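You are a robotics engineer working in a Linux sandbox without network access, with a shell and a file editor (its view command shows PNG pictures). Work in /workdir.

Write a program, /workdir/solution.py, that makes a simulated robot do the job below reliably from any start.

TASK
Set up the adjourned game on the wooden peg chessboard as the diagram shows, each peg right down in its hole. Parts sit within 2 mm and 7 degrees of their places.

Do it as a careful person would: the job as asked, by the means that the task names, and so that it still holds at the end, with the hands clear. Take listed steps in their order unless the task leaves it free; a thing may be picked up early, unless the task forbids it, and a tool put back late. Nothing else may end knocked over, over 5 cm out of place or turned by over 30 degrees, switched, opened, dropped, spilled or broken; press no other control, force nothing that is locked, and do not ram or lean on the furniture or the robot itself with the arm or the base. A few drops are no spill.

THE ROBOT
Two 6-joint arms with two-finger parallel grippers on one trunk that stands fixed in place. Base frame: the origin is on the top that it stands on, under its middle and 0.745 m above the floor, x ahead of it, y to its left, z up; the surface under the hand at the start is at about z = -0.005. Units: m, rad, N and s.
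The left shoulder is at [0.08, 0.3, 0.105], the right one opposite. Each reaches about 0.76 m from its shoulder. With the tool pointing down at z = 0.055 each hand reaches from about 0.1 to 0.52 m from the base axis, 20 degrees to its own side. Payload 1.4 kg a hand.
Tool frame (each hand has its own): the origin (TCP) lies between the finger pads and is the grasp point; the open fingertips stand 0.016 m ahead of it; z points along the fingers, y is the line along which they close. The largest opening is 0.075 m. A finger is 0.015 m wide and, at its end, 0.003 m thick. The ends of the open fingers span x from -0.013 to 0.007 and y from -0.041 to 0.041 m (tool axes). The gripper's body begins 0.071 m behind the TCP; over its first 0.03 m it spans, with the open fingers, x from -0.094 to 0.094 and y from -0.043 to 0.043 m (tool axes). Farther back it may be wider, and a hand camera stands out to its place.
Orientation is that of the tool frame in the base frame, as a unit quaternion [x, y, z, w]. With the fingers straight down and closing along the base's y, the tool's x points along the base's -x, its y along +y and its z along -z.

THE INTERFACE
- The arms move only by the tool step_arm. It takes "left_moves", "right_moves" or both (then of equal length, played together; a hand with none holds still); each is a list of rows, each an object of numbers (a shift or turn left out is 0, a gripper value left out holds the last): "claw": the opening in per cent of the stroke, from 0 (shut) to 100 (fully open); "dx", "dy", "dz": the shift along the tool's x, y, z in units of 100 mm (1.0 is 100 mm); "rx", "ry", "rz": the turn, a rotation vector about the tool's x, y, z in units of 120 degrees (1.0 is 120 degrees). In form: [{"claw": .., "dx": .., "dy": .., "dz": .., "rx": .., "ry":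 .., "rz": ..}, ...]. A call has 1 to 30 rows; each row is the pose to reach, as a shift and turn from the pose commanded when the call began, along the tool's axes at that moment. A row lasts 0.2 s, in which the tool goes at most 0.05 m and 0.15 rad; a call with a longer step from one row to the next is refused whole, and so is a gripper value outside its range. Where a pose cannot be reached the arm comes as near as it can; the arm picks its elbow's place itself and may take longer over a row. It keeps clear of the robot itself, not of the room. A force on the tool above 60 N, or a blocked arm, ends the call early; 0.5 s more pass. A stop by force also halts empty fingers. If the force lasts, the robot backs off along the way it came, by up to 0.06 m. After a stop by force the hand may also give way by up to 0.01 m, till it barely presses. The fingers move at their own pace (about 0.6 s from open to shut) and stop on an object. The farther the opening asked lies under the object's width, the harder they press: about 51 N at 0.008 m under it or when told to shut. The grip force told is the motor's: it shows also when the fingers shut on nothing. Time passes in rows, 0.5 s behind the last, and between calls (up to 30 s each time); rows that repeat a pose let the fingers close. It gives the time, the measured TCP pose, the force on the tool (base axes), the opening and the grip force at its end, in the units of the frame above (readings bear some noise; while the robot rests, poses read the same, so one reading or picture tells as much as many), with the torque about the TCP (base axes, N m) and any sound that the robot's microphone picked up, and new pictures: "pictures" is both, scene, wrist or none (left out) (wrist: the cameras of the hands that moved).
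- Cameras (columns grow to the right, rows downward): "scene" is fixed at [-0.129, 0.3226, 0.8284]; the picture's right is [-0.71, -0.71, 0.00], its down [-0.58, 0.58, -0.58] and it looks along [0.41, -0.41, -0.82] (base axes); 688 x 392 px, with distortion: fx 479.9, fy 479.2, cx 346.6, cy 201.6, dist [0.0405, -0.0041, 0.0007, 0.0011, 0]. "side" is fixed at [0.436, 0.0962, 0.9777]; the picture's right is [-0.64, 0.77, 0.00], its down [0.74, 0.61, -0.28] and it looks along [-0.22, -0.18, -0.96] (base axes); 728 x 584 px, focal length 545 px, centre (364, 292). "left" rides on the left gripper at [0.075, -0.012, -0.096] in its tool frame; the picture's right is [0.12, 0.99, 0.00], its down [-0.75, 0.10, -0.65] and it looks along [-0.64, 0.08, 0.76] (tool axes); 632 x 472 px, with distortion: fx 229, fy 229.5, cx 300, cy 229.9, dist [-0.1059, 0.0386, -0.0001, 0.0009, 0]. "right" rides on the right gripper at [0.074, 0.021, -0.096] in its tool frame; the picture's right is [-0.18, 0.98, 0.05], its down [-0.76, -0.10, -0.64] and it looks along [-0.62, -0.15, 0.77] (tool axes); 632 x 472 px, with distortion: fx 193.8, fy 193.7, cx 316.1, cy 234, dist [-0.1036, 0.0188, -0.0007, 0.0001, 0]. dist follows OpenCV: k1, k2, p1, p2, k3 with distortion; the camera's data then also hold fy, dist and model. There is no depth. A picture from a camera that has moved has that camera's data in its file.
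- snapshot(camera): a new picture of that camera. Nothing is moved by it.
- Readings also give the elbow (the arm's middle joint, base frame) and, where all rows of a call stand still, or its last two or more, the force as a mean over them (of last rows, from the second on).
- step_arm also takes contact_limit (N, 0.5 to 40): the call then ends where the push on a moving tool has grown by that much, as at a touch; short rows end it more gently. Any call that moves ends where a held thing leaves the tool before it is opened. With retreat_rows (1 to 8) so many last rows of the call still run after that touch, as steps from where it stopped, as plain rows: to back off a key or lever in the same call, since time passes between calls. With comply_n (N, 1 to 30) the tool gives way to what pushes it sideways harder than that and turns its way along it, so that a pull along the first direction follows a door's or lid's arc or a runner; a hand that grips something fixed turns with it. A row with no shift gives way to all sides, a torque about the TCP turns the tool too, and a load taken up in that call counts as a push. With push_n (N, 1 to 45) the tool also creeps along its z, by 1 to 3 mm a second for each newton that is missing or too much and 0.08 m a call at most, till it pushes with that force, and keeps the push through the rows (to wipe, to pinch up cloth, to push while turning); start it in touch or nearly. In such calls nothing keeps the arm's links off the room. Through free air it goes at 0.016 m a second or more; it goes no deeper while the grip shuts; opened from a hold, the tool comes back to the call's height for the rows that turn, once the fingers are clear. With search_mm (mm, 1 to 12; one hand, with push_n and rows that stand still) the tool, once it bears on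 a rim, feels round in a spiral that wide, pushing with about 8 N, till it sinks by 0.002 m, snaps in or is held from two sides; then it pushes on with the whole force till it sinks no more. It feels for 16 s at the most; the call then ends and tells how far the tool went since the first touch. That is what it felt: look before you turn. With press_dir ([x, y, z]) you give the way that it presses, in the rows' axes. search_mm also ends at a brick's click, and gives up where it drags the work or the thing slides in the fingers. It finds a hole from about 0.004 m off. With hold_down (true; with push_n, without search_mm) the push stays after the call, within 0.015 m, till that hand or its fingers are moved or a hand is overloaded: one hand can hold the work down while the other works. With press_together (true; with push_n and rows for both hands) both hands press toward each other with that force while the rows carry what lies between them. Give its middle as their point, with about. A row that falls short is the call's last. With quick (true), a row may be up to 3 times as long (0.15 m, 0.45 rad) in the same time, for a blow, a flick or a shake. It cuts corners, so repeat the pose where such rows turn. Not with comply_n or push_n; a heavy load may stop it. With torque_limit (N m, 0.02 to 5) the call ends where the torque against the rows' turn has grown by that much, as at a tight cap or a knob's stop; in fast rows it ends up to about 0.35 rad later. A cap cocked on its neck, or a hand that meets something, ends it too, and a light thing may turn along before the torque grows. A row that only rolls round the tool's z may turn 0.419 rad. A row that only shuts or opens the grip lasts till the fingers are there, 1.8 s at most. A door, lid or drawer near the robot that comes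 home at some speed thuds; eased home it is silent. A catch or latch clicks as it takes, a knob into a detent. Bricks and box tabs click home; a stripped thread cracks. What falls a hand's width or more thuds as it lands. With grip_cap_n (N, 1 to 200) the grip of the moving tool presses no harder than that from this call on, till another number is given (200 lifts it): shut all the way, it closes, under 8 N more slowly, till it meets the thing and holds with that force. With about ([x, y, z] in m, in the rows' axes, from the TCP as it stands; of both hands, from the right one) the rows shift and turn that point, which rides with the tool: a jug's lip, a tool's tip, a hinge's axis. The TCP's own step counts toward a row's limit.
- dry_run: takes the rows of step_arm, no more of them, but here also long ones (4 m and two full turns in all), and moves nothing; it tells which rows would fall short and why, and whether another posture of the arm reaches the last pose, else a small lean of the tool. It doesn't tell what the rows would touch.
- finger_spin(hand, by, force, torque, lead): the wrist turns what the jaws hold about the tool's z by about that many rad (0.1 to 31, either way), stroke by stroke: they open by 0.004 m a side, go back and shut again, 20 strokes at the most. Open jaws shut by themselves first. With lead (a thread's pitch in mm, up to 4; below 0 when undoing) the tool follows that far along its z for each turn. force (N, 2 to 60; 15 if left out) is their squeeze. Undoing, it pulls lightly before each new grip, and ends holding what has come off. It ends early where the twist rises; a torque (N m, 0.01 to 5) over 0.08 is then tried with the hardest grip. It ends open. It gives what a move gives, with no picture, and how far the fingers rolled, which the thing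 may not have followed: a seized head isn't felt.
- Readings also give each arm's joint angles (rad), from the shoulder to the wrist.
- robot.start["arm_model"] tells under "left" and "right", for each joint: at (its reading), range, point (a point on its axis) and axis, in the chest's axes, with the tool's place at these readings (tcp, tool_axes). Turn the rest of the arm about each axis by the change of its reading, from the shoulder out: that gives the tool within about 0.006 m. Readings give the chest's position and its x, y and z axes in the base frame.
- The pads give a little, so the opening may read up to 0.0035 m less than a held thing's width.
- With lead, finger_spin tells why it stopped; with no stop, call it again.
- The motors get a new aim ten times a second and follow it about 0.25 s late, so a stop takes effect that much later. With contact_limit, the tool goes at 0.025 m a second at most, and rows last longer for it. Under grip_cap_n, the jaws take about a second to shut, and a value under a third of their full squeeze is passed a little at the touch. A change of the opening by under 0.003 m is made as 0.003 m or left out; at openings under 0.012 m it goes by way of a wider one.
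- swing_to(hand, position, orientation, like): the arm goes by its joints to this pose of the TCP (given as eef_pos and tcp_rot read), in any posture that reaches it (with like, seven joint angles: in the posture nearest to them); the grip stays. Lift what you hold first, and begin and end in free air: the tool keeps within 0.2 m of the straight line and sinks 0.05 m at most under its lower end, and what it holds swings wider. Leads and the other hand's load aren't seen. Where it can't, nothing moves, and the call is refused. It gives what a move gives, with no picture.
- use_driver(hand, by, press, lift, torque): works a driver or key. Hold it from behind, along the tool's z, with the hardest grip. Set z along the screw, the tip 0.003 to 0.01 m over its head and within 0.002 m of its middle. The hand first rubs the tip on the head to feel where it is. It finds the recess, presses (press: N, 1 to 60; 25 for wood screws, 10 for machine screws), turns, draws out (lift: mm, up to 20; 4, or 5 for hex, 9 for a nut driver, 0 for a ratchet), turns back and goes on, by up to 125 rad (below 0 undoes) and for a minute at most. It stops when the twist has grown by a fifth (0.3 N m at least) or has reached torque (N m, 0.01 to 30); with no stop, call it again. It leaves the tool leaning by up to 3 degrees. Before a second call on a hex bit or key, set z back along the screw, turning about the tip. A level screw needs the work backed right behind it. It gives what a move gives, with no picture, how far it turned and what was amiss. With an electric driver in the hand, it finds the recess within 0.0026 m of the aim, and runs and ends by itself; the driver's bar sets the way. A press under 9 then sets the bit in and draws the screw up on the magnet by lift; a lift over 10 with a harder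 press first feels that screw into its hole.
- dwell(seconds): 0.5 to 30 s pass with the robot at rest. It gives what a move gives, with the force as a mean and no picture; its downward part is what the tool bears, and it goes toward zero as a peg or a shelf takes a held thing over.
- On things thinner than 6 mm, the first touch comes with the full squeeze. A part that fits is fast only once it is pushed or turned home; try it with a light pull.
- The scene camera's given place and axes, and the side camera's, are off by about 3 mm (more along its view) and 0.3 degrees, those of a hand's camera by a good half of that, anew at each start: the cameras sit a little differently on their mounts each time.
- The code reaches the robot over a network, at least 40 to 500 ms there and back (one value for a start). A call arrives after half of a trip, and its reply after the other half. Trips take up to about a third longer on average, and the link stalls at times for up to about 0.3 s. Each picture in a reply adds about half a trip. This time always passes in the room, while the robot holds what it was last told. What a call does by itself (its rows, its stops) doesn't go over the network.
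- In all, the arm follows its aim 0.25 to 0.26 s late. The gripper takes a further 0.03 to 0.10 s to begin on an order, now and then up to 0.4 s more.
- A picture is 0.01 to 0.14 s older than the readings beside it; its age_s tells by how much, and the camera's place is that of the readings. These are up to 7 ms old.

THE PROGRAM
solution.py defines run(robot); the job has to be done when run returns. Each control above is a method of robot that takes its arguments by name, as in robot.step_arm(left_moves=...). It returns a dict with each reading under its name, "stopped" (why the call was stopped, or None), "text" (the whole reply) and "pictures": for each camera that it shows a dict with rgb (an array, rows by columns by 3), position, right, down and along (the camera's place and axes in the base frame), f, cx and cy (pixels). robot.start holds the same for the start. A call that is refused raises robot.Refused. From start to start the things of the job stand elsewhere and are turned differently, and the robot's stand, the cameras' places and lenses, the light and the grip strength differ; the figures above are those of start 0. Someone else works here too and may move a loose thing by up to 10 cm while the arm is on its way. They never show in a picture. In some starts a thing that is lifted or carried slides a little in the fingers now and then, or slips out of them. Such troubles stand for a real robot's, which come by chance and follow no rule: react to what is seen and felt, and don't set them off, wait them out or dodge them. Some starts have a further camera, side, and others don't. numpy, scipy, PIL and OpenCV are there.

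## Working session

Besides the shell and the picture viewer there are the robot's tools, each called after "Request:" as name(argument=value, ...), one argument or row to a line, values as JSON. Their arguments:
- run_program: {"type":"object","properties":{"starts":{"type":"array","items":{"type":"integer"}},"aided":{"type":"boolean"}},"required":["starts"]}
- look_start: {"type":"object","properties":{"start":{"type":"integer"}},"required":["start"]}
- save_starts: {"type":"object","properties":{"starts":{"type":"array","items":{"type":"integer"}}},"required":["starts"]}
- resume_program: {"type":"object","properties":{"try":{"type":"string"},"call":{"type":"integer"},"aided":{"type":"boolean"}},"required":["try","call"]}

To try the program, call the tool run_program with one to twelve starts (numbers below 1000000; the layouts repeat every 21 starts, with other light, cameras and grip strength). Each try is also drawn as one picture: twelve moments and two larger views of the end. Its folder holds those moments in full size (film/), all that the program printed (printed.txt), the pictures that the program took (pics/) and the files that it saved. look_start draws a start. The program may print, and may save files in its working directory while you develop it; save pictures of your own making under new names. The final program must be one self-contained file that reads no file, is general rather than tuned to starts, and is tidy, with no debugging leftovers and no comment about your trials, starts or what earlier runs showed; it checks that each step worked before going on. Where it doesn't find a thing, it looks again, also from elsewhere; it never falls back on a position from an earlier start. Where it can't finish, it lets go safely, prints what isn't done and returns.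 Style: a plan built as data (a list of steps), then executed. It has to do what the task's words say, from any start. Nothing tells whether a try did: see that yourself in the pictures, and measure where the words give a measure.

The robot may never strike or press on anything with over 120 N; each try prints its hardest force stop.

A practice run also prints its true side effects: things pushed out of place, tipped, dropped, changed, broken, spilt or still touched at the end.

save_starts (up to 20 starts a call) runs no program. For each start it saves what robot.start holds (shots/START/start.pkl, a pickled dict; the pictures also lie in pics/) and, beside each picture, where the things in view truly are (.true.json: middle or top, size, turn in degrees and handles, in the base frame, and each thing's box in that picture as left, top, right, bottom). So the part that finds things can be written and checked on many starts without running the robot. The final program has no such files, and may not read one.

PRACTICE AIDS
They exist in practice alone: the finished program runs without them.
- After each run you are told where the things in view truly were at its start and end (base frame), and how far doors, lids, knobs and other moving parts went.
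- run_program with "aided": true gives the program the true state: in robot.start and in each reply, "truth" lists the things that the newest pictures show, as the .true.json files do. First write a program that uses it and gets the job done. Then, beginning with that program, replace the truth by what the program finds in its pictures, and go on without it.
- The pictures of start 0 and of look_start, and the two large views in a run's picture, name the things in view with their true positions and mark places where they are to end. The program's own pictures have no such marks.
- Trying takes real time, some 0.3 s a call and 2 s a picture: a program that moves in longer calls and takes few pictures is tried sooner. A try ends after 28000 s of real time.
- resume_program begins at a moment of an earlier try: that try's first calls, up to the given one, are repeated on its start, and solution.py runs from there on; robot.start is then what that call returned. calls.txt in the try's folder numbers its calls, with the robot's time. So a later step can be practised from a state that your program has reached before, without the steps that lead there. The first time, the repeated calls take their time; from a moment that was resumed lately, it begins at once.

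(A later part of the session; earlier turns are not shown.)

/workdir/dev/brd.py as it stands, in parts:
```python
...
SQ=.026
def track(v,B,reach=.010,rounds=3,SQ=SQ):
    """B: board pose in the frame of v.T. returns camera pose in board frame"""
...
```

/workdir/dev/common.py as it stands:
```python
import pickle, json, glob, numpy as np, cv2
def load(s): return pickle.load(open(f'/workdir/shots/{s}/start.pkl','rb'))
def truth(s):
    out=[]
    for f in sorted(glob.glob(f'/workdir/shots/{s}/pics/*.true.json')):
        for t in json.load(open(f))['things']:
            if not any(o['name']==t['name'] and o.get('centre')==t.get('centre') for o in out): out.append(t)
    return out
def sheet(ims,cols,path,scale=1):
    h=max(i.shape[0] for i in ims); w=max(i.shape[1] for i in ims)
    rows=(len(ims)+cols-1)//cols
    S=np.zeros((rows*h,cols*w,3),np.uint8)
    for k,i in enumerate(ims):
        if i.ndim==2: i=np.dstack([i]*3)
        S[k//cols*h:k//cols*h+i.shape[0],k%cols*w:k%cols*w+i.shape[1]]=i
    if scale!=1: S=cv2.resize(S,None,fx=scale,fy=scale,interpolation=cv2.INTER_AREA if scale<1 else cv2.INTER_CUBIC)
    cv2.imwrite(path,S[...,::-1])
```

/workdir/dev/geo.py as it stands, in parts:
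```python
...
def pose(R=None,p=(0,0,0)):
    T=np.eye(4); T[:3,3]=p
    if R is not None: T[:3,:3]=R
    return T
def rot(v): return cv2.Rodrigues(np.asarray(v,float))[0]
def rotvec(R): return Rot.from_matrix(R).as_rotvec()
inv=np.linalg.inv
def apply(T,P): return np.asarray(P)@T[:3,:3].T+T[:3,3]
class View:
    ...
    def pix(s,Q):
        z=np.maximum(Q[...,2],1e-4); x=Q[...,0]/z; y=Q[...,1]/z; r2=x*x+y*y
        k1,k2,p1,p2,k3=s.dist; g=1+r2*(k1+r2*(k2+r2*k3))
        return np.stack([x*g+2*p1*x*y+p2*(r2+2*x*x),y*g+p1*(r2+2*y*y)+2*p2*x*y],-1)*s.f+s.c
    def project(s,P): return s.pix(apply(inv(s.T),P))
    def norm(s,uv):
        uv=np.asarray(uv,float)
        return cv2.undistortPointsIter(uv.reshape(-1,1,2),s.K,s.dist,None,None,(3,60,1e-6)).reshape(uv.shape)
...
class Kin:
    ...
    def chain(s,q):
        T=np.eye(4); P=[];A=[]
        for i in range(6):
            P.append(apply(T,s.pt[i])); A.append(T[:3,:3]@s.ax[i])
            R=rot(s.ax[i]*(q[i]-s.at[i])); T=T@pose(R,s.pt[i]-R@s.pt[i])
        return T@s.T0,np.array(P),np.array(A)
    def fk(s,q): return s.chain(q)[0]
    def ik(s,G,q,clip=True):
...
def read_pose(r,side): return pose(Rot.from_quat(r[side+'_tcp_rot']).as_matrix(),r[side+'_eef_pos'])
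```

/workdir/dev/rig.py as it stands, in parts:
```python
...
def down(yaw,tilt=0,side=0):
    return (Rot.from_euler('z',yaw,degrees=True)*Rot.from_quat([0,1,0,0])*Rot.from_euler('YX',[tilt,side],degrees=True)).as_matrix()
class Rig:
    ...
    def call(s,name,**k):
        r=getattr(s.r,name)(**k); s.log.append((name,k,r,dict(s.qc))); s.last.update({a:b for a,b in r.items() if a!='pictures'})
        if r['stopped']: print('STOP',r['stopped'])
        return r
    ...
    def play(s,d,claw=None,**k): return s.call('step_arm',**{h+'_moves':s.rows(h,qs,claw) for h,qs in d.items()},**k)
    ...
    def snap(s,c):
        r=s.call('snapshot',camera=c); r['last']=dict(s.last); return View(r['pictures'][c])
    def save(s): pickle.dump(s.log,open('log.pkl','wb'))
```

Request:
run_program(
  starts=[1,5003],
  aided=true,
)

```text
start 1: the program ran to its end; ended at 310 s after 208 calls; force stops 0; side effects: none; picture: runs/007_start1/film.png
truly, at the start (base frame, m): wooden peg chessboard middle [0.309, -0.137, 0.008], turned -90.0 degrees; cream peg king middle [0.146, -0.199, 0.005], turned -143.0 degrees; cream peg queen middle [0.423, 0.067, 0.005], turned -13.0 degrees; cream peg rook middle [0.251, 0.117, 0.019], turned 84.0 degrees; cream peg bishop middle [0.313, 0.124, 0.023], turned 48.0 degrees; cream peg knight middle [0.121, -0.014, 0.02], turned -82.0 degrees; cream peg pawn middle [0.084, 0.042, 0.016], turned -2.0 degrees; cream peg pawn middle [0.428, 0.16, 0.016], turned -133.0 degrees; cream peg pawn middle [0.384, 0.129, 0.016], turned 46.0 degrees; red peg king middle [0.383, -0.41, 0.005], turned 150.0 degrees; red peg queen middle [0.144, -0.3, 0.005], turned 143.0 degrees; red peg rook middle [0.414, -0.294, 0.019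], turned 152.0 degrees; red peg bishop middle [0.206, -0.399, 0.023], turned 137.0 degrees; red peg knight middle [0.281, -0.267, 0.004], turned 92.0 degrees; red peg pawn middle [0.537, -0.334, 0.016], turned 176.0 degrees; red peg pawn middle [0.297, -0.454, 0.016], turned 111.0 degrees
truly, at the end (base frame, m): wooden peg chessboard middle [0.309, -0.137, 0.008], turned -90.0 degrees; cream peg king middle [0.146, -0.199, 0.005], turned -143.0 degrees; cream peg queen middle [0.423, 0.067, 0.005], turned -13.0 degrees; cream peg rook middle [0.251, 0.117, 0.019], turned 84.0 degrees; cream peg bishop middle [0.313, 0.124, 0.023], turned 48.0 degrees; cream peg knight middle [0.121, -0.014, 0.02], turned -82.0 degrees; cream peg pawn middle [0.084, 0.042, 0.016], turned -2.0 degrees; cream peg pawn middle [0.428, 0.16, 0.016], turned -133.0 degrees; cream peg pawn middle [0.384, 0.129, 0.016], turned 46.0 degrees; red peg king middle [0.383, -0.41, 0.005], turned 150.0 degrees; red peg queen middle [0.144, -0.3, 0.005], turned 143.0 degrees; red peg rook middle [0.414, -0.294, 0.019], turned 152.0 degrees; red peg bishop middle [0.206, -0.399, 0.023], turned 137.0 degrees; red peg knight middle [0.281, -0.267, 0.004], turned 92.0 degrees; red peg pawn middle [0.537, -0.334, 0.016], turned 176.0 degrees; red peg pawn middle [0.297, -0.454, 0.016], turned 111.0 degrees

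start 5003: the program ran to its end; ended at 348 s after 207 calls; force stops 0; side effects: none; picture: runs/007_start5003/film.png
truly, at the start (base frame, m): wooden peg chessboard middle [0.345, 0.01, 0.005], turned -90.0 degrees; cream peg king middle [0.303, 0.272, 0.002], turned -77.0 degrees; cream peg queen middle [0.498, 0.288, 0.002], turned -104.0 degrees; cream peg rook middle [0.373, 0.286, 0.016], turned 102.0 degrees; cream peg bishop middle [0.153, 0.21, 0.02], turned 79.0 degrees; cream peg knight middle [0.454, 0.206, 0.018], turned -127.0 degrees; cream peg pawn middle [0.28, 0.192, 0.018], turned 138.0 degrees; cream peg pawn middle [0.14, 0.054, 0.013], turned 72.0 degrees; cream peg pawn middle [0.168, 0.16, 0.013], turned 8.0 degrees; red peg king middle [0.508, -0.246, 0.002], turned 136.0 degrees; red peg queen middle [0.141, -0.018, 0.002], turned 59.0 degrees; red peg rook middle [0.472, -0.15, 0.016], turned -30.0 degrees; red peg bishop middle [0.118, -0.082, 0.02], turned -106.0 degrees; red peg knight middle [0.353, -0.265, 0.018], turned -15.0 degrees; red peg pawn middle [0.226, -0.278, 0.013], turned -162.0 degrees; red peg pawn middle [0.428, -0.138, 0.013], turned -30.0 degrees
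truly, at the end (base frame, m): wooden peg chessboard middle [0.345, 0.01, 0.005], turned -90.0 degrees; cream peg king middle [0.303, 0.272, 0.002], turned -77.0 degrees; cream peg queen middle [0.498, 0.288, 0.002], turned -104.0 degrees; cream peg rook middle [0.373, 0.286, 0.016], turned 102.0 degrees; cream peg bishop middle [0.153, 0.21, 0.02], turned 79.0 degrees; cream peg knight middle [0.454, 0.206, 0.018], turned -127.0 degrees; cream peg pawn middle [0.28, 0.192, 0.018], turned 138.0 degrees; cream peg pawn middle [0.14, 0.054, 0.013], turned 72.0 degrees; cream peg pawn middle [0.168, 0.16, 0.013], turned 8.0 degrees; red peg king middle [0.508, -0.246, 0.002], turned 136.0 degrees; red peg queen middle [0.141, -0.018, 0.002], turned 59.0 degrees; red peg rook middle [0.472, -0.15, 0.016], turned -30.0 degrees; red peg bishop middle [0.118, -0.082, 0.02], turned -106.0 degrees; red peg knight middle [0.353, -0.265, 0.018], turned -15.0 degrees; red peg pawn middle [0.226, -0.278, 0.013], turned -162.0 degrees; red peg pawn middle [0.428, -0.138, 0.013], turned -30.0 degrees
```

```bash
cd /workdir/dev; cat >> common.py <<'E'
def snaps(run,cam=None):
    L=pickle.load(open(f'/workdir/runs/{run}/log.pkl','rb'))
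    return L[0][2],[(k['camera'],r['pictures'][k['camera']],r['last']) for n,k,r,*_ in L if n=='snapshot' and cam in(None,k['camera'])]
E
cat > a.py <<'E'
from common import *; from rig import *
st,S=snaps('007_start1','left')
ims=[]
for h,p,r in (S[0],S[3]):
    v=View(p); print(r['left_grip_width']); v.T=inv(read_pose(r,h))@v.T
    im=cv2.resize(np.clip((v.rgb/255.)**.6*290,0,255).astype('u1')[130:,30:600],None,fx=2,fy=2,interpolation=cv2.INTER_CUBIC)
    for s in(1,-1):
        u=(v.project(np.array([0,s*r['left_grip_width']/2,.016]))-[30,130]+.5)*2
        cv2.circle(im,tuple(u.astype(int)),2,(255,0,0),-1)
    ims.append(im)
sheet(ims,1,'/workdir/v/a.png')
E
python3 a.py
```

```text
0.0749
0.0
```

View /workdir/v/a.png

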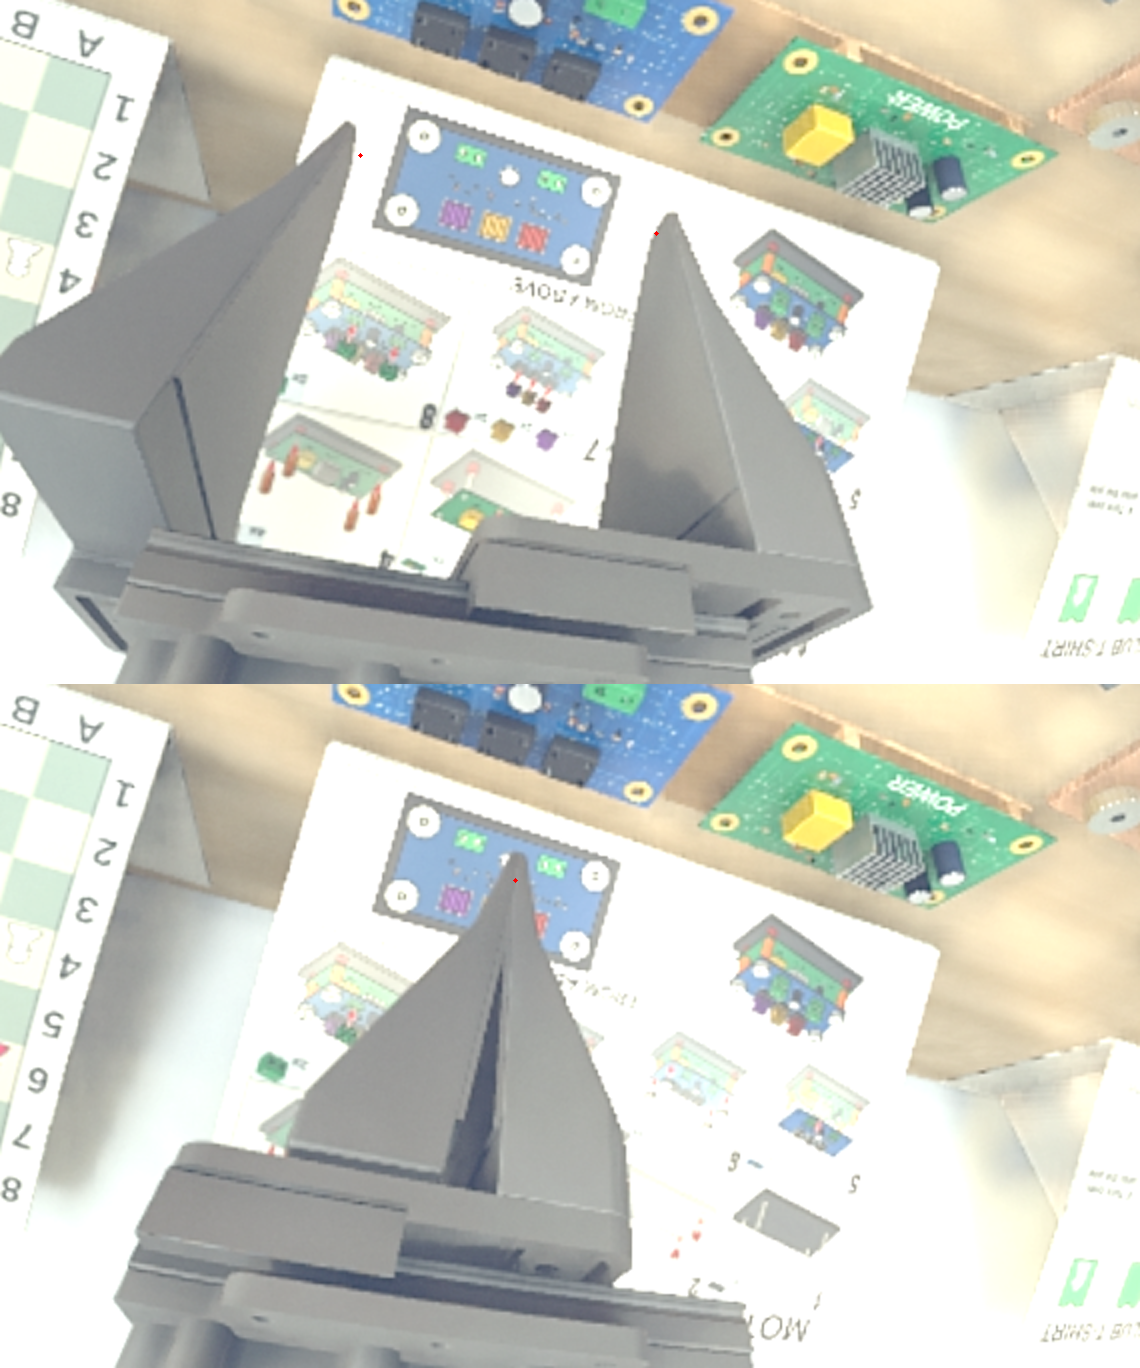

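```bash
cd /workdir/dev; cat >> brd.py <<'E'
def coarse(v,z=.017):
    res=.00325; X,Y=np.meshgrid(np.arange(0,.7,res),np.arange(-.7,.7,res))
    Q=apply(inv(v.T),np.dstack([X,Y,X*0+z])); uv=v.pix(Q).astype(np.float32); uv[Q[...,2]<.4*np.linalg.norm(Q,axis=2)]=-9
    g=cv2.remap(np.log(cv2.GaussianBlur(v.rgb.astype(np.float32),(0,0),1)@np.float32([.45,.55,0])+10),uv[...,0],uv[...,1],cv2.INTER_LINEAR)
    g=np.tanh((g-cv2.GaussianBlur(g,(0,0),6))/.25); k=np.arange(-46,47)*res; x,y=np.meshgrid(k,k); best=(0,)
    for sc in (.94,1,1.06):
      for a in np.radians(np.arange(-135,-45,3)):
        u=(x*np.cos(a)+y*np.sin(a))/SQ/sc; w=(-x*np.sin(a)+y*np.cos(a))/SQ/sc
        t=-np.tanh(3*np.sin(np.pi*u))*np.tanh(3*np.sin(np.pi*w))*(np.maximum(abs(u),abs(w))<4)
        s=cv2.filter2D(g,-1,(t/np.sum(t*t)).astype(np.float32)); i=np.abs(s).argmax()
        if abs(s.flat[i])>best[0]:
            p=np.array([X.flat[i],Y.flat[i],z]); p=v.T[:3,3]+(p-v.T[:3,3])/sc
            best=(abs(s.flat[i]),pose(rot([0,0,a+(s.flat[i]<0)*np.pi/2]),p))
    return best
E
cat > a.py <<'E'
from common import *; from brd import *; from rig import *
out={}
for run,bp in (('007_start1',[.309,-.137,.019]),('007_start5003',[.345,.01,.016])):
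  B=pose(rot([0,0,-np.pi/2]),bp)
  L=pickle.load(open(f'/workdir/runs/{run}/log.pkl','rb'))
  for h in ('left','right'):
    K=Kin(L[0][2],h); D=[];Ms=[]
    for n,k,r,qc in L:
      if n=='snapshot' and k['camera']==h:
        v=View(r['pictures'][h]); s,B0=coarse(v); t=track(v,B0); Ms.append(inv(read_pose(r['last'],h))@v.T)
        if t and t[1]>14 and np.linalg.norm((B@t[0]-v.T)[:3,3])<.02: D.append([np.array(r['last'][h+'_joint angles'])[J],B@t[0],v.T,qc[h],t[1]])
    M=pose(Rot.from_matrix([m[:3,:3] for m in Ms]).mean().as_matrix(),np.mean([m[:3,3] for m in Ms],0))
    for d in D: d[0]=K.ik(d[2]@inv(M),d[0],False)[0]
    out[run,h]=(K,M,D); print(run,h,len(D),len(Ms))
pickle.dump(out,open('cal.pkl','wb'))
E
python3 a.py; cat > b.py <<'E'
from common import *; from brd import *; from rig import *
out=pickle.load(open('cal.pkl','rb'))
for key,(K,M,D) in out.items():
    G=[]
    for d in D:
        T,P,A=K.chain(d[0]); ms=[((P[1]+P[2])/2,1.3,1),((P[2]+P[3])/2,.9,2),(P[4],.45,3),(P[5],.35,4),(apply(T,[.01,0,-.09]),.7,5)]
        G.append([sum(A[j]@np.cross(p-P[j],[0,0,-9.8*m]) for p,m,k in ms if k>=j) for j in range(6)])
    G=np.array(G)
    def res(x,w):
        o=[]
        for (q,C,_,qc,n),g in zip(D,G):
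            T=pose(rot(x[12:15]),x[15:18])@K.fk(q+x[:6]+x[18:24]*np.tanh((qc-q)/.003)+x[24:30]*g+x[30:36]*(q-K.at))@pose(rot(x[6:9]),x[9:12])@M
            o+=[*((C@inv(M))[:3,3]-(T@inv(M))[:3,3])*1000,*np.degrees(rotvec(C[:3,:3]@T[:3,:3].T))*3]
        return np.r_[o,x/w*.5]
    print(key)
    for name in ('','t','b','g','s','B','tbg','tbgs','tbgsB'):
        f=lambda c,w:np.array(w)*(1 if c in name else 1e-3)
        w=np.r_[[.05]*6,f('t',[.05]*3)+.003,[.004]*3,f('B',[.02]*2),.01,f('B',[.01]*3)+[.001,.003,.0005],f('b',[.01]*6),f('g',[.005]*3+[.02]*3),f('s',[.02]*6)]
        r=least_squares(res,np.zeros(36),args=(w,),x_scale=w,loss='soft_l1'); e=r.fun[:-36].reshape(-1,6); x=r.x
        print('  ',name.ljust(6),1.48*np.median(abs(e),0))
        if name in('tbg',): print('      off',np.degrees(x[:6]),'tool',np.degrees(x[6:9]),x[9:12]*1000,'back',np.degrees(x[18:24]),'grav',np.degrees(x[24:30]))
    print('      base',np.degrees(x[12:15]),x[15:18]*1000,'scale%',x[30:]*100)
E
python3 b.py
```

```text
007_start1 left 10 34
007_start1 right 26 34
007_start5003 left 29 34
007_start5003 right 20 34
('007_start1', 'left')
          [0.26 0.57 0.71 0.82 0.26 0.38]
   t      [0.21 0.75 0.67 0.78 0.23 0.33]
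   b      [0.33 0.36 0.72 0.75 0.28 0.15]
   g      [0.17 0.51 0.79 0.53 0.38 0.24]
   s      [0.33 0.45 0.75 0.67 0.27 0.16]
   B      [0.26 0.39 0.34 0.36 0.32 0.5 ]
   tbg    [0.06 0.35 0.73 0.65 0.23 0.19]
      off [ 1.37 -0.12 -0.18 -0.97  1.6   1.34] tool [-0.64 -0.14 -2.22] [-3.56  1.42 -2.01] back [-0.05 -0.09  0.03  0.03 -0.06 -0.04] grav [0.   0.05 0.06 0.4  0.65 0.16]
   tbgs   [0.16 0.33 0.79 0.43 0.25 0.19]
   tbgsB  [0.17 0.18 0.25 0.12 0.16 0.28]
      base [ 0.1  -0.67  0.06] [-5.28 -0.34 -5.73] scale% [-0.1   0.79 -0.16  0.38 -1.38  0.7 ]
('007_start1', 'right')
          [0.79 1.18 1.25 1.22 0.95 0.87]
   t      [0.8  1.18 1.26 1.22 0.94 0.89]
   b      [0.52 0.61 0.79 1.39 0.95 0.59]
   g      [0.65 0.96 0.85 1.6  0.87 0.85]
   s      [0.76 0.78 1.11 1.52 0.75 0.78]
   B      [0.35 0.68 0.55 0.35 0.28 0.51]
   tbg    [0.49 0.59 0.83 1.53 0.84 0.44]
      off [-0.04 -0.7   0.46 -0.53 -1.59  3.34] tool [ 0.36 -0.56  2.33] [-0.2   2.52 -2.9 ] back [-0.21  0.02 -0.04 -0.02 -0.08 -0.01] grav [0.   0.08 0.03 0.27 0.51 1.53]
   tbgs   [0.45 0.61 0.95 0.95 0.55 0.28]
   tbgsB  [0.36 0.23 0.3  0.21 0.26 0.12]
      base [-0.13 -1.78  0.03] [ 4.37 -6.61 -5.4 ] scale% [ 0.04 -0.29 -0.43 -0.17  0.35 -0.02]
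('007_start5003', 'left')
          [0.6  0.5  1.03 0.93 0.35 0.53]
   t      [0.58 0.5  1.02 0.99 0.32 0.53]
   b      [0.65 0.44 0.73 0.85 0.43 0.27]
   g      [0.54 0.48 0.65 0.85 0.47 0.49]
   s      [0.58 0.51 0.59 0.86 0.38 0.37]
   B      [0.42 0.46 0.67 0.36 0.28 0.41]
   tbg    [0.51 0.34 0.73 0.89 0.37 0.24]
      off [-0.79 -0.49  1.66  0.33  0.77  0.59] tool [-0.31  0.03 -0.69] [-0.61  0.07 -3.41] back [-0.16  0.02 -0.02  0.   -0.04 -0.01] grav [ 0.    0.03 -0.15  0.68  0.39 -0.53]
   tbgs   [0.5  0.38 0.79 0.87 0.34 0.2 ]
   tbgsB  [0.38 0.4  0.39 0.07 0.16 0.16]
      base [ 0.12 -1.05 -0.05] [ 4.84 -2.54 -3.41] scale% [-0.04  0.62 -0.03  0.39 -0.67 -0.09]
('007_start5003', 'right')
          [1.11 1.47 0.77 0.92 0.61 0.54]
   t      [1.08 1.48 0.77 0.96 0.66 0.51]
   b      [1.08 1.78 0.8  1.24 0.63 0.55]
   g      [0.55 1.87 0.56 0.68 0.74 0.4 ]
   s      [1.03 1.69 0.66 0.84 0.52 0.41]
   B      [0.88 1.3  0.53 0.7  0.7  0.48]
   tbg    [0.63 1.36 0.76 0.87 0.59 0.4 ]
      off [-2.2  -1.08  2.03  1.67 -0.4  -2.14] tool [-0.28 -0.87 -1.98] [ 1.02 -0.84 -4.49] back [-0.35 -0.19 -0.12 -0.12 -0.35 -0.24] grav [ 0.    0.08 -0.16  0.44 -0.93 -0.85]
   tbgs   [0.68 1.11 0.69 0.97 0.48 0.41]
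   tbgsB  [0.78 1.33 0.47 0.61 0.52 0.32]
      base [ 0.13 -0.69  0.18] [15.09  0.46 -4.23] scale% [0.15 0.12 0.31 0.6  2.24 0.12]
```

```bash
cd /workdir
cat >> dev/rig.py <<'E'
from brd import *
DB=np.array([8,17,-13,12,11,12])*1e-3
class Cal:
    W=np.r_[[.035]*6,[.004]*3,[.003]*3,[.02]*3,[.005]*3,[.003]*6]
    def __init__(s,g,h,B,M): s.g,s.h,s.B,s.M=g,h,B,M; s.K=g.K[h]; s.x=np.zeros(24); s.D=[]
    def fk(s,q,qc=None,x=None):
        x=s.x if x is None else x
        return pose(rot(x[12:15]),x[15:18])@s.K.fk(q+x[:6]+(0 if qc is None else x[18:24]*np.tanh((qc-q)/.003)))
    def cam(s,x=None):
        x=s.x if x is None else x
        return pose(rot(x[6:9]),x[9:12])@s.M
    def ik(s,T):
        q,e=s.K.ik(inv(pose(rot(s.x[12:15]),s.x[15:18]))@T,s.g.qc[s.h],False); q=q-s.x[:6]
        if e>1e-4 or (q>s.K.rng[:,1]).any() or (q<s.K.rng[:,0]).any(): print('ik bad',e,q)
        return q
    def look(s,fit=True):
        v=s.g.snap(s.h); q=s.K.ik(v.T@inv(s.M),s.g.q(s.h),False)[0]; qc=s.g.qc[s.h]; v.T=s.fk(q,qc)@s.cam(); v.q=q; v.ok=False
        t=track(v,s.B if len(s.D)>1 else coarse(v)[1])
        if t and t[1]>10 and np.linalg.norm((s.B@t[0]-v.T)[:3,3])<.025:
            v.T=s.B@t[0]; v.ok=True
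            if fit:
                s.D.append((q,qc,v.T))
                def res(x):
                    o=[]
                    for q,qc,C in s.D:
                        E=s.M@inv(s.fk(q,qc,x)@s.cam(x))@C@inv(s.M); o+=[*E[:3,3]/.0006,*rotvec(E[:3,:3])/.002]
                    return np.r_[o,x/s.W]
                s.x=least_squares(res,s.x,x_scale=s.W).x
        else: print('no board',t and t[1:])
        v.tool=v.T@inv(s.cam()); s.g.log[-1][2]['last'].update(T=v.T,tool=v.tool,ok=v.ok)
        return v
    def go(s,T,**k): return s.g.go({s.h:s.ik(T)},**k)
    def fine(s,T,amp=1.5,n=8,**k):
        q=s.ik(T); return s.g.play({s.h:[q]+[q+(-1)**i*amp*(1-i/n)*DB for i in range(n+1)]},**k)
    def line(s,T,step=.01,**k):
        A=s.fk(s.g.qc[s.h]); n=int(np.linalg.norm((T-A)[:3,3])/step)+1
        return s.g.play({s.h:[s.ik(pose(T[:3,:3],A[:3,3]+(T-A)[:3,3]*(i+1)/n)) for i in range(n)]},**k)
    def claw(s,c,**k):
        r=s.g.play({s.h:[s.g.qc[s.h]]*2},claw=c,**k); return r[s.h+'_grip_width'],r[s.h+'_grip_force']
E
cat > solution.py <<'E'
import sys; sys.path.insert(0,'/workdir/dev')
from rig import *
def run(robot):
    g=Rig(robot); H=('left','right'); B=pose(rot([0,0,-np.pi/2]),[.309,-.137,.019])
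    M={h:inv(read_pose(robot.start,h))@View(robot.start['pictures'][h]).T for h in H}
    L,R=[Cal(g,h,B,M[h]) for h in H]
    try:
        for y,t,p in [(30,-10,[.33,-.2,.13]),(100,0,[.28,-.2,.09]),(-20,0,[.3,-.08,.08]),(30,-30,[.38,-.1,.12]),(20,15,[.24,-.18,.09]),(90,0,[.4,-.25,.1])]:
            R.go(pose(down(y,t),p),claw=50); R.look()
        L.go(pose(down(-30,0),[.33,.05,.13]))
        for sd in (-80,80):
            Tl=pose(down(0,0,sd),[.35,-.025,.135])
            if Tl[1,2]<0: break
        L.go(Tl,claw=0); L.look()
        for y,c in ((0,100),(0,0),(90,0),(90,100)):
            R.go(pose(down(y),[.29,-.14,.075]),claw=c); R.claw(c); R.look(); L.look(False)
        for p,z in (([.414,-.294],.032),([.297,-.454],.031),([.206,-.399],.034)):
            y=np.degrees(np.arctan2(p[1]+.3,p[0]-.06))+80; T=lambda z:pose(down(y),[*p,z-.003])
            R.go(pose(down(60),[.29,-.2,.12]),claw=55); R.go(T(.11)); R.line(T(.075)); R.fine(T(.075)); R.look(); R.line(T(z)); R.fine(T(z)); R.look(False)
            print(R.claw(0)); R.look(False); R.line(T(.11)); R.look(False)
            R.go(pose(down(90),[.29,-.11,.13])); R.look(False); L.look(False)
            R.go(pose(down(60),[.29,-.2,.12])); R.go(T(.11)); R.line(T(z+.006)); R.fine(T(z+.001)); R.claw(55); R.line(T(.11))
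    finally: g.save()
E
```

```text
(no output)
```

Request:
run_program(
  starts=[1],
  aided=true,
)

```text
start 1: the program ran to its end; ended at 166 s after 96 calls; force stops 0; side effects: none; picture: runs/008_start1/film.png
truly, at the start (base frame, m): wooden peg chessboard middle [0.309, -0.137, 0.008], turned -90.0 degrees; cream peg king middle [0.146, -0.199, 0.005], turned -143.0 degrees; cream peg queen middle [0.423, 0.067, 0.005], turned -13.0 degrees; cream peg rook middle [0.251, 0.117, 0.019], turned 84.0 degrees; cream peg bishop middle [0.313, 0.124, 0.023], turned 48.0 degrees; cream peg knight middle [0.121, -0.014, 0.02], turned -82.0 degrees; cream peg pawn middle [0.084, 0.042, 0.016], turned -2.0 degrees; cream peg pawn middle [0.428, 0.16, 0.016], turned -133.0 degrees; cream peg pawn middle [0.384, 0.129, 0.016], turned 46.0 degrees; red peg king middle [0.383, -0.41, 0.005], turned 150.0 degrees; red peg queen middle [0.144, -0.3, 0.005], turned 143.0 degrees; red peg rook middle [0.414, -0.294, 0.019], turned 152.0 degrees; red peg bishop middle [0.206, -0.399, 0.023], turned 137.0 degrees; red peg knight middle [0.281, -0.267, 0.004], turned 92.0 degrees; red peg pawn middle [0.537, -0.334, 0.016], turned 176.0 degrees; red peg pawn middle [0.297, -0.454, 0.016], turned 111.0 degrees
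truly, at the end (base frame, m): wooden peg chessboard middle [0.309, -0.137, 0.008], turned -90.0 degrees; cream peg king middle [0.146, -0.199, 0.005], turned -143.0 degrees; cream peg queen middle [0.423, 0.067, 0.005], turned -13.0 degrees; cream peg rook middle [0.251, 0.117, 0.019], turned 84.0 degrees; cream peg bishop middle [0.313, 0.124, 0.023], turned 48.0 degrees; cream peg knight middle [0.121, -0.014, 0.02], turned -82.0 degrees; cream peg pawn middle [0.084, 0.042, 0.016], turned -2.0 degrees; cream peg pawn middle [0.428, 0.16, 0.016], turned -133.0 degrees; cream peg pawn middle [0.384, 0.129, 0.016], turned 46.0 degrees; red peg king middle [0.383, -0.41, 0.005], turned 150.0 degrees; red peg queen middle [0.144, -0.3, 0.005], turned 143.0 degrees; red peg rook middle [0.414, -0.293, 0.019], turned 154.0 degrees; red peg bishop middle [0.206, -0.4, 0.023], turned 137.0 degrees; red peg knight middle [0.281, -0.267, 0.004], turned 92.0 degrees; red peg pawn middle [0.537, -0.334, 0.016], turned 176.0 degrees; red peg pawn middle [0.298, -0.453, 0.016], turned 113.0 degrees
no board (42, np.float64(0.1391303138078454))
(0.0139, 53.8)
(0.0116, 54.4)
(0.0125, 54.1)
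```

```bash
cd /workdir/dev; cat >> common.py <<'E'
def crop(rgb,c,r,k,gamma=1):
    M=np.float32([[k,0,-(c[0]-r)*k],[0,k,-(c[1]-r)*k]])
    im=cv2.warpAffine(rgb,M,(int(2*r*k),int(2*r*k)),flags=cv2.INTER_CUBIC)
    return (255*(im/255.)**gamma).astype('u1')
E
cat > a.py <<'E'
from common import *; from rig import *
st,S=snaps('008_start1')
Ls=[i for i,s in enumerate(S) if s[0]=='left']; print(Ls,[S[i][2]['ok'] for i in Ls])
sheet([(255*(S[i][1]['rgb'][:330,100:540]/255.)**.7).astype('u1') for i in Ls[1:5]],2,'/workdir/v/a.png',1.7)
ims=[]
for i in Ls[5:]:
    for j in range(i-5,i+1):
        v=View(S[j][1]); v.T=S[j][2]['T']; tool=S[min(j,i-1)][2]['tool']
        ims.append(crop(v.rgb,v.project(apply(tool,[0,0,.015])),50,2.8))
sheet(ims,6,'/workdir/v/b.png')
E
python3 a.py
```

```text
[6, 8, 10, 12, 14, 20, 26, 32] [True, True, True, True, True, True, True, True]
```

View /workdir/v/a.png

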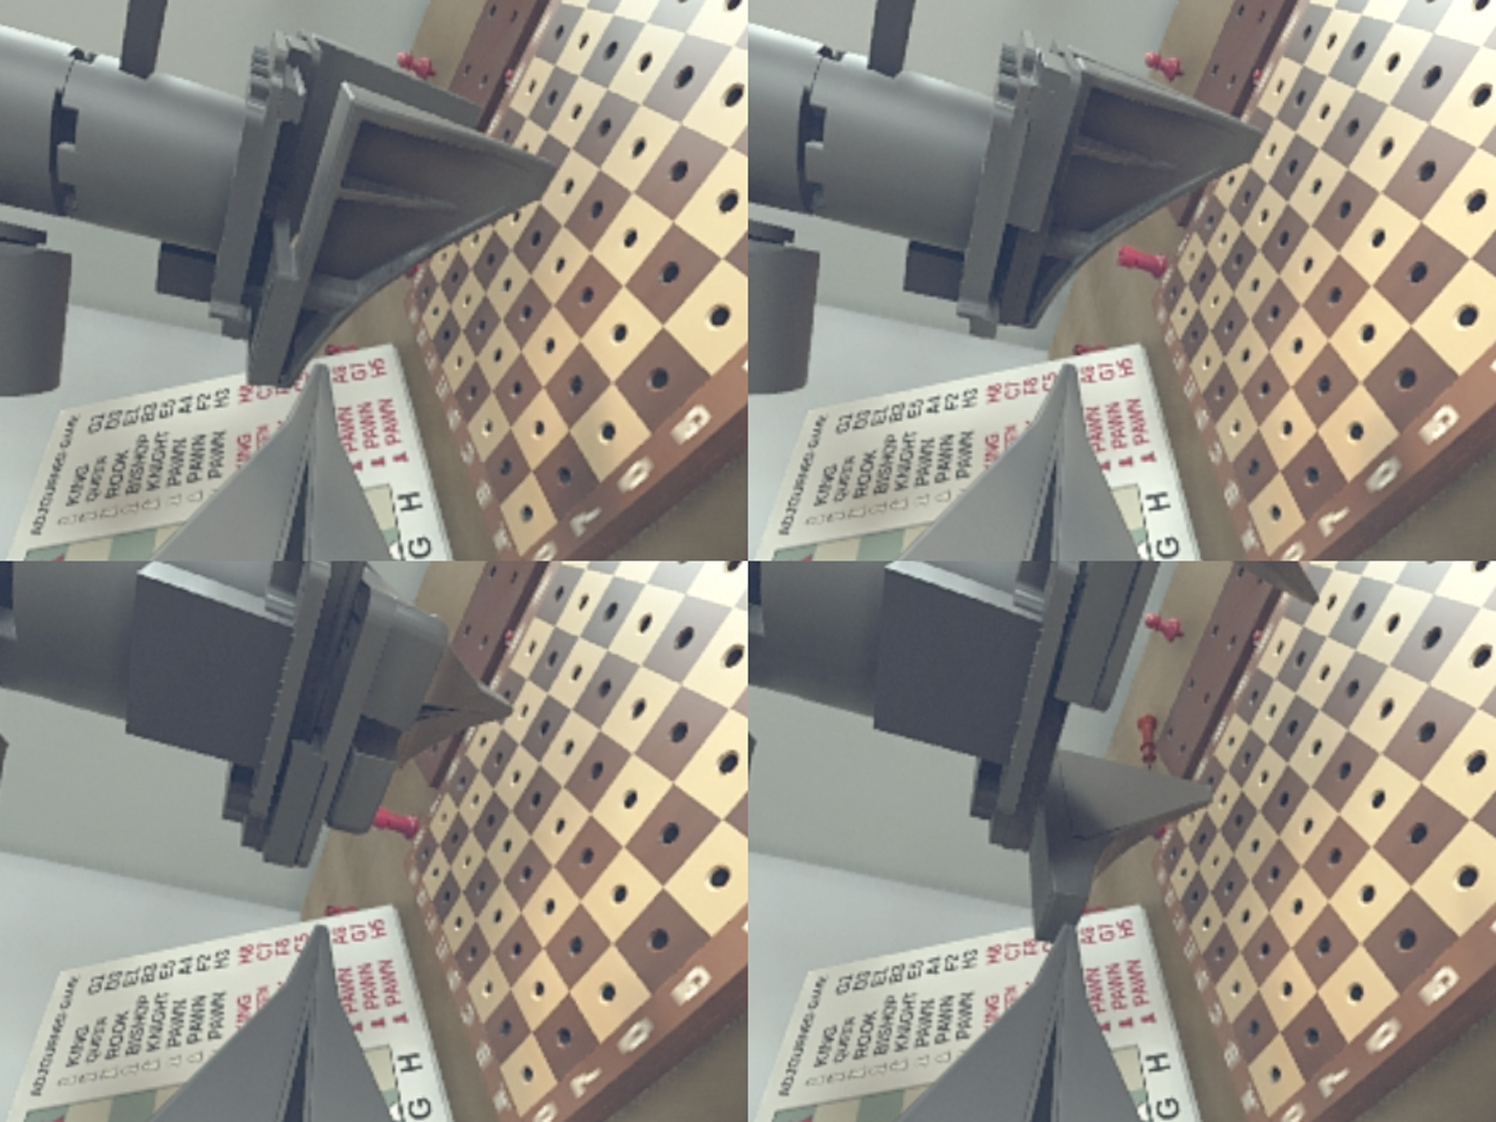

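View /workdir/v/b.png

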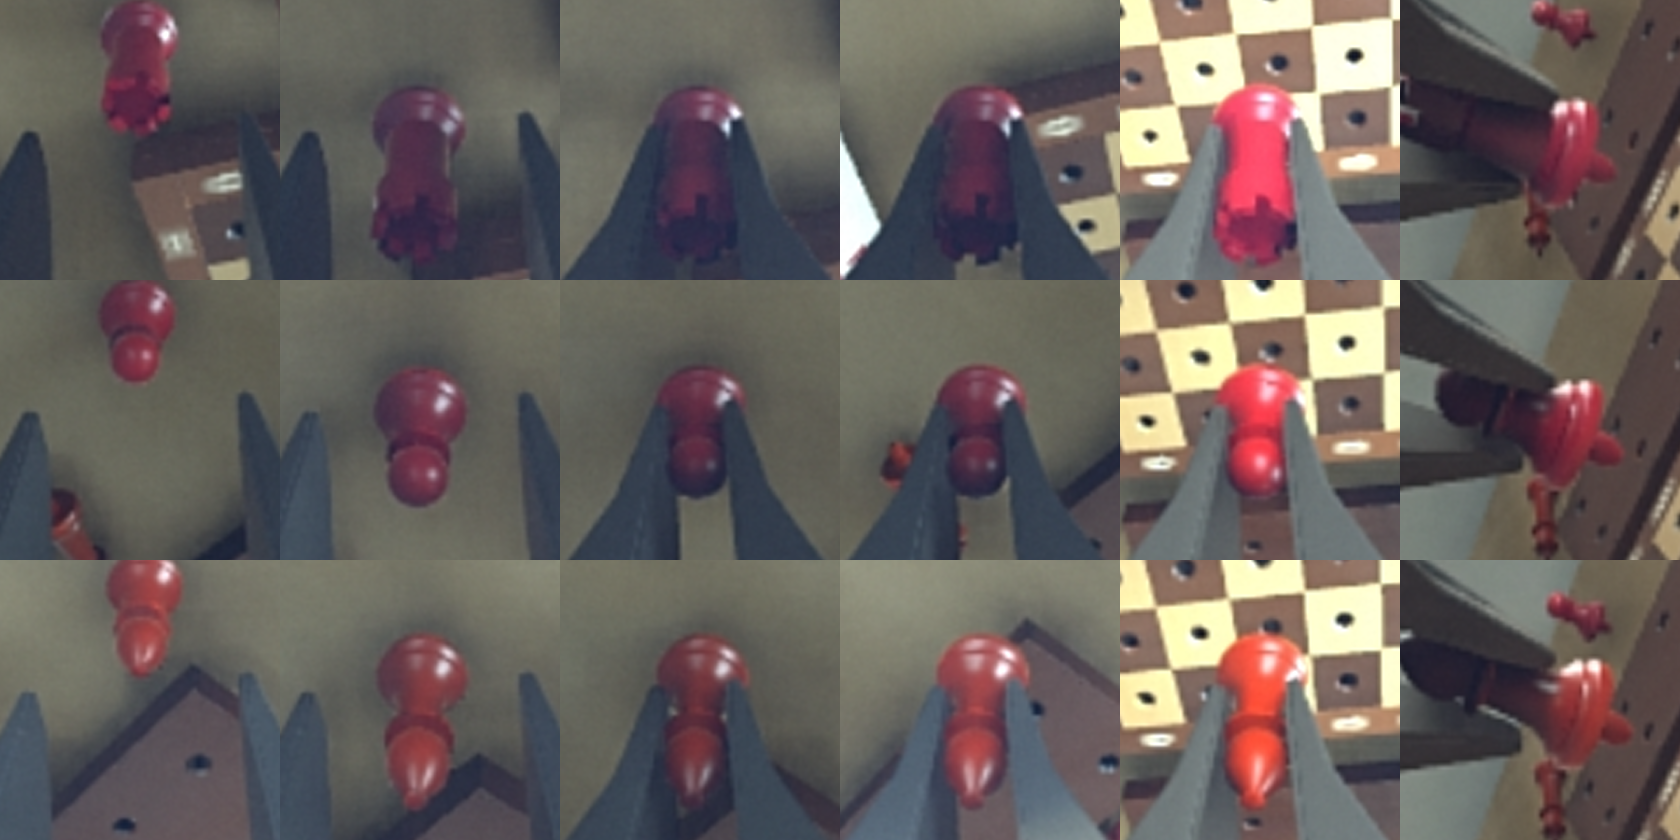

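```bash
cd /workdir/dev; cat >> common.py <<'E'
def plane(v,T,xr,yr,k,step=10,gamma=.6):
    "picture on the plane z=0 of T; x right, y up; mm grid"
    X,Y=np.meshgrid(np.arange(xr[0],xr[1],1/k),np.arange(yr[1],yr[0],-1/k))
    P=np.dstack([X,Y,X*0])/1000@T[:3,:3].T+T[:3,3]; uv=v.project(P).astype('f4')
    im=(255*(cv2.remap(v.rgb,uv[...,0],uv[...,1],cv2.INTER_CUBIC)/255.)**gamma).astype('u1')
    for x in range(-(-xr[0]//step)*step,xr[1],step):
        cv2.putText(im,str(x),(int((x-xr[0])*k)-8,10),0,.33,(255,255,0),1,16)
        for y in range(-(-yr[0]//step)*step,yr[1],step):
            cv2.drawMarker(im,(int((x-xr[0])*k),int((yr[1]-y)*k)),(0,255,255),0,3)
    for y in range(-(-yr[0]//step)*step,yr[1],step): cv2.putText(im,str(y),(0,int((yr[1]-y)*k)+3),0,.33,(255,255,0),1,16)
    return im
E
cat > a.py <<'E'
from common import *; from rig import *
st,S=snaps('008_start1')
def V(i):
    v=View(S[i][1]); v.T=S[i][2]['T']; return v
xz=np.array([[1,0,0],[0,0,1],[0,-1,0.]]); yz=np.array([[0,0,-1],[1,0,0],[0,-1,0.]])
ims=[plane(V(10),S[9][2]['tool']@pose(xz,[0,.002,0]),(-70,100),(-30,170),3.4),plane(V(10),S[9][2]['tool']@pose(xz,[0,.026,0]),(-70,100),(-30,170),3.4),plane(V(12),S[11][2]['tool']@pose(yz,[-.045,0,0]),(-70,70),(-30,170),3.4)]
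sheet(ims,3,'/workdir/v/a.png')
E
python3 a.py
```

```text
(no output)
```

View /workdir/v/a.png

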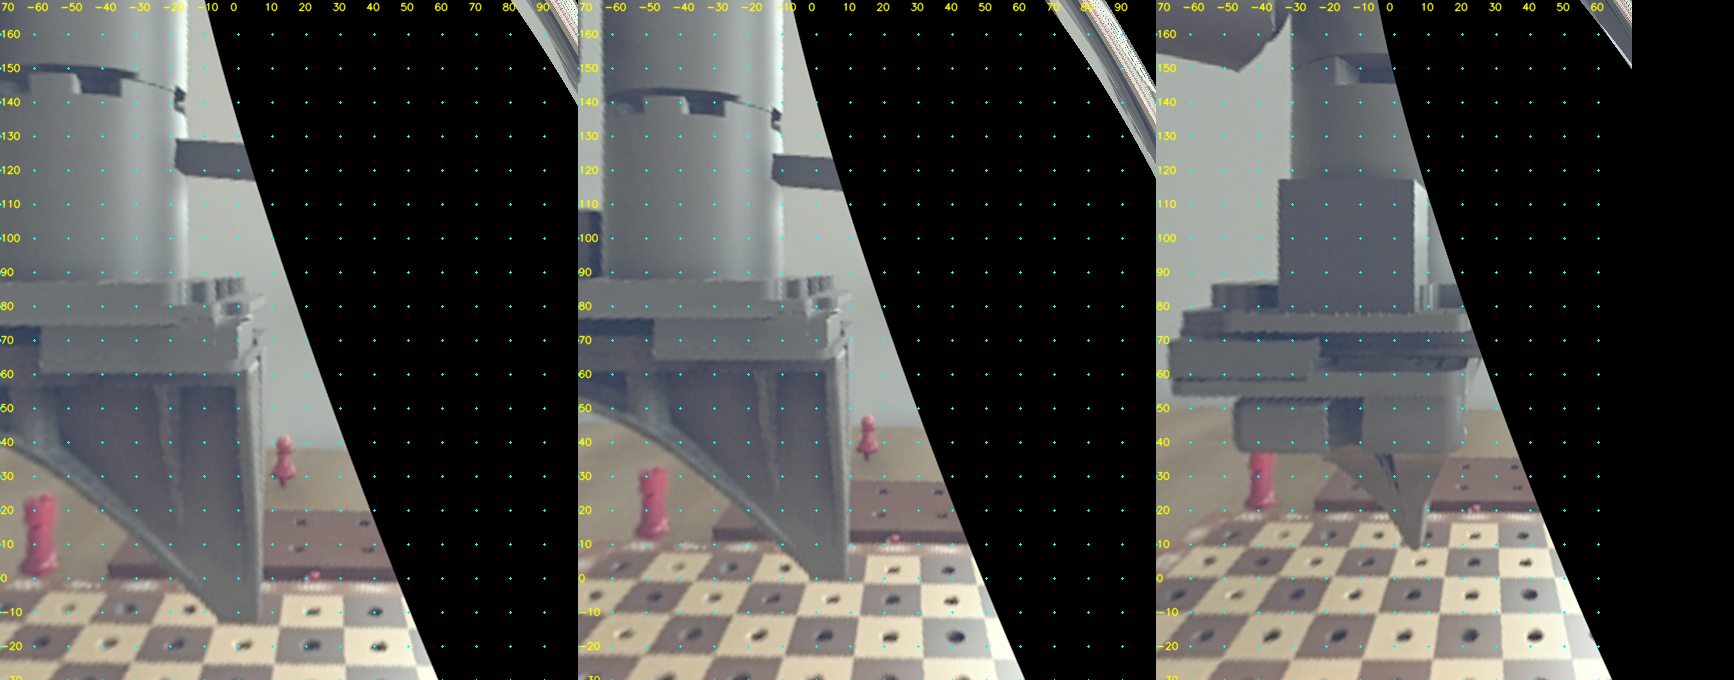

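```bash
cd /workdir
cd dev; cat > a.py <<'E'
from common import *; from rig import *
v=View(load(5003)['pictures']['side'])
sheet([plane(v,pose(None,[0,0,.003]),(40,600),(-400,380),1.1,50,1)],1,'/workdir/v/a.png')
E
python3 a.py
```

```text
(no output)
```

View /workdir/v/a.png

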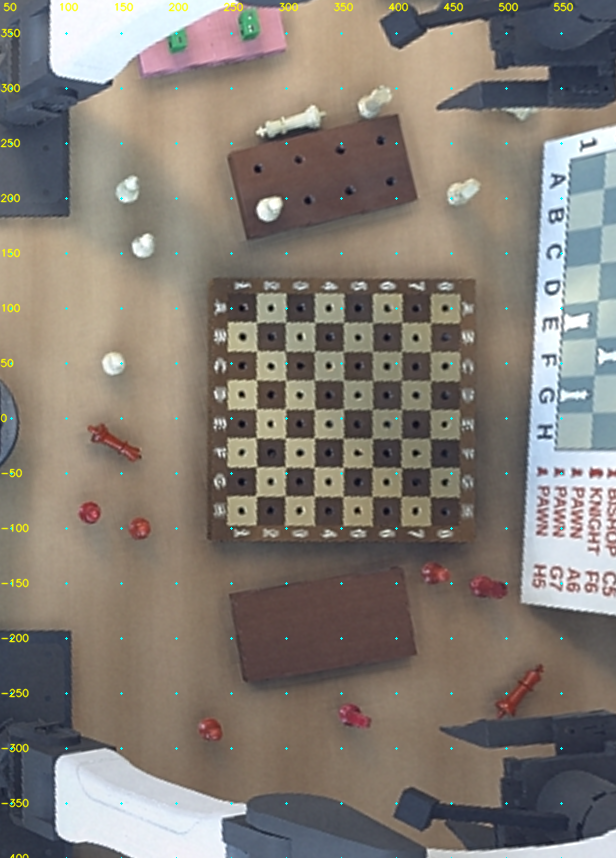

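```bash
cd /workdir; cat > solution.py <<'E'
import sys; sys.path.insert(0,'/workdir/dev')
from rig import *
def run(robot):
    g=Rig(robot); H=('left','right'); B=pose(rot([0,0,-np.pi/2]),[.345,.01,.016])
    M={h:inv(read_pose(robot.start,h))@View(robot.start['pictures'][h]).T for h in H}
    L,R=[Cal(g,h,B,M[h]) for h in H]; rng=np.random.default_rng(0)
    def tag(t): g.log[-1][2]['last']['tag']=t
    try:
        for y,t,p in [(50,-10,[.35,-.08,.13]),(100,0,[.33,-.06,.09]),(0,0,[.33,.02,.08]),(50,-30,[.40,.03,.12]),(40,10,[.28,-.06,.09]),(90,0,[.42,-.1,.1])]:
            R.go(pose(down(y,t),p),claw=50); R.look()
        T0=pose(down(40),[.36,.02,.06]); R.go(T0)
        for amp,n in ((1.5,8),(2.6,16)):
            E=[]
            for i in range(8):
                T=pose(None,rng.uniform(-.004,.004,3))@T0; R.fine(T,amp,n); v=R.look(False); E.append(np.r_[(inv(T)@v.tool)[:3,3],(inv(R.fk(v.q))@v.tool)[:3,3]]*1000)
            print('vs cmd | vs reading',np.mean(E,0),np.std(E,0))
        def side(name,p,yaw,d=.075,z=.03):
            Rm=down(yaw,-58); c=np.array([p[0]-d*np.cos(np.radians(yaw)),p[1]-d*np.sin(np.radians(yaw)),z])
            T=pose(Rm,c-Rm@R.cam()[:3,3]); U=pose(None,[0,0,.07])@T
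            R.go(U,claw=100); R.line(T); R.fine(T); R.look(False); tag(name); R.line(U)
        R.go(pose(down(20),[.36,-.2,.12]))
        side('N',[.353,-.265],-15); side('N',[.353,-.265],75); side('N',[.353,-.265],30); side('R',[.472,-.15],85,.065); side('P',[.428,-.138],100,.075,.04)
        R.go(pose(down(60,-30),[.25,-.1,.13])); side('B',[.118,-.082],80)
        R.go(pose(down(60,0),[.2,-.05,.11]))
        for name,p,az,Lc in (('Q',[.141,-.018],-30,.018),('K',[.508,-.246],51,.016)):
            u=np.array([np.cos(np.radians(az)),np.sin(np.radians(az))])
            T=lambda s,z:pose(down(az),[*(p+u*s),z])
            R.go(T(.05,.1),claw=70); R.line(T(.05,.065)); R.look(False); tag(name)
            R.line(T(Lc,.065),claw=45); R.line(T(Lc,.025)); R.fine(T(Lc,.016)); R.look(False); tag(name)
            print(R.claw(0,grip_cap_n=20)); R.line(T(Lc,.06)); R.look(False); tag(name)
            R.line(T(Lc,.03))
            for c in (4,2,1):
                print(c,R.claw(0,grip_cap_n=c)); g.call('dwell',seconds=1); R.look(False); tag(name)
            R.fine(T(Lc,.017)); R.claw(45,grip_cap_n=200); R.line(T(Lc,.1))
    finally: g.save()
E
```

```text
(no output)
```

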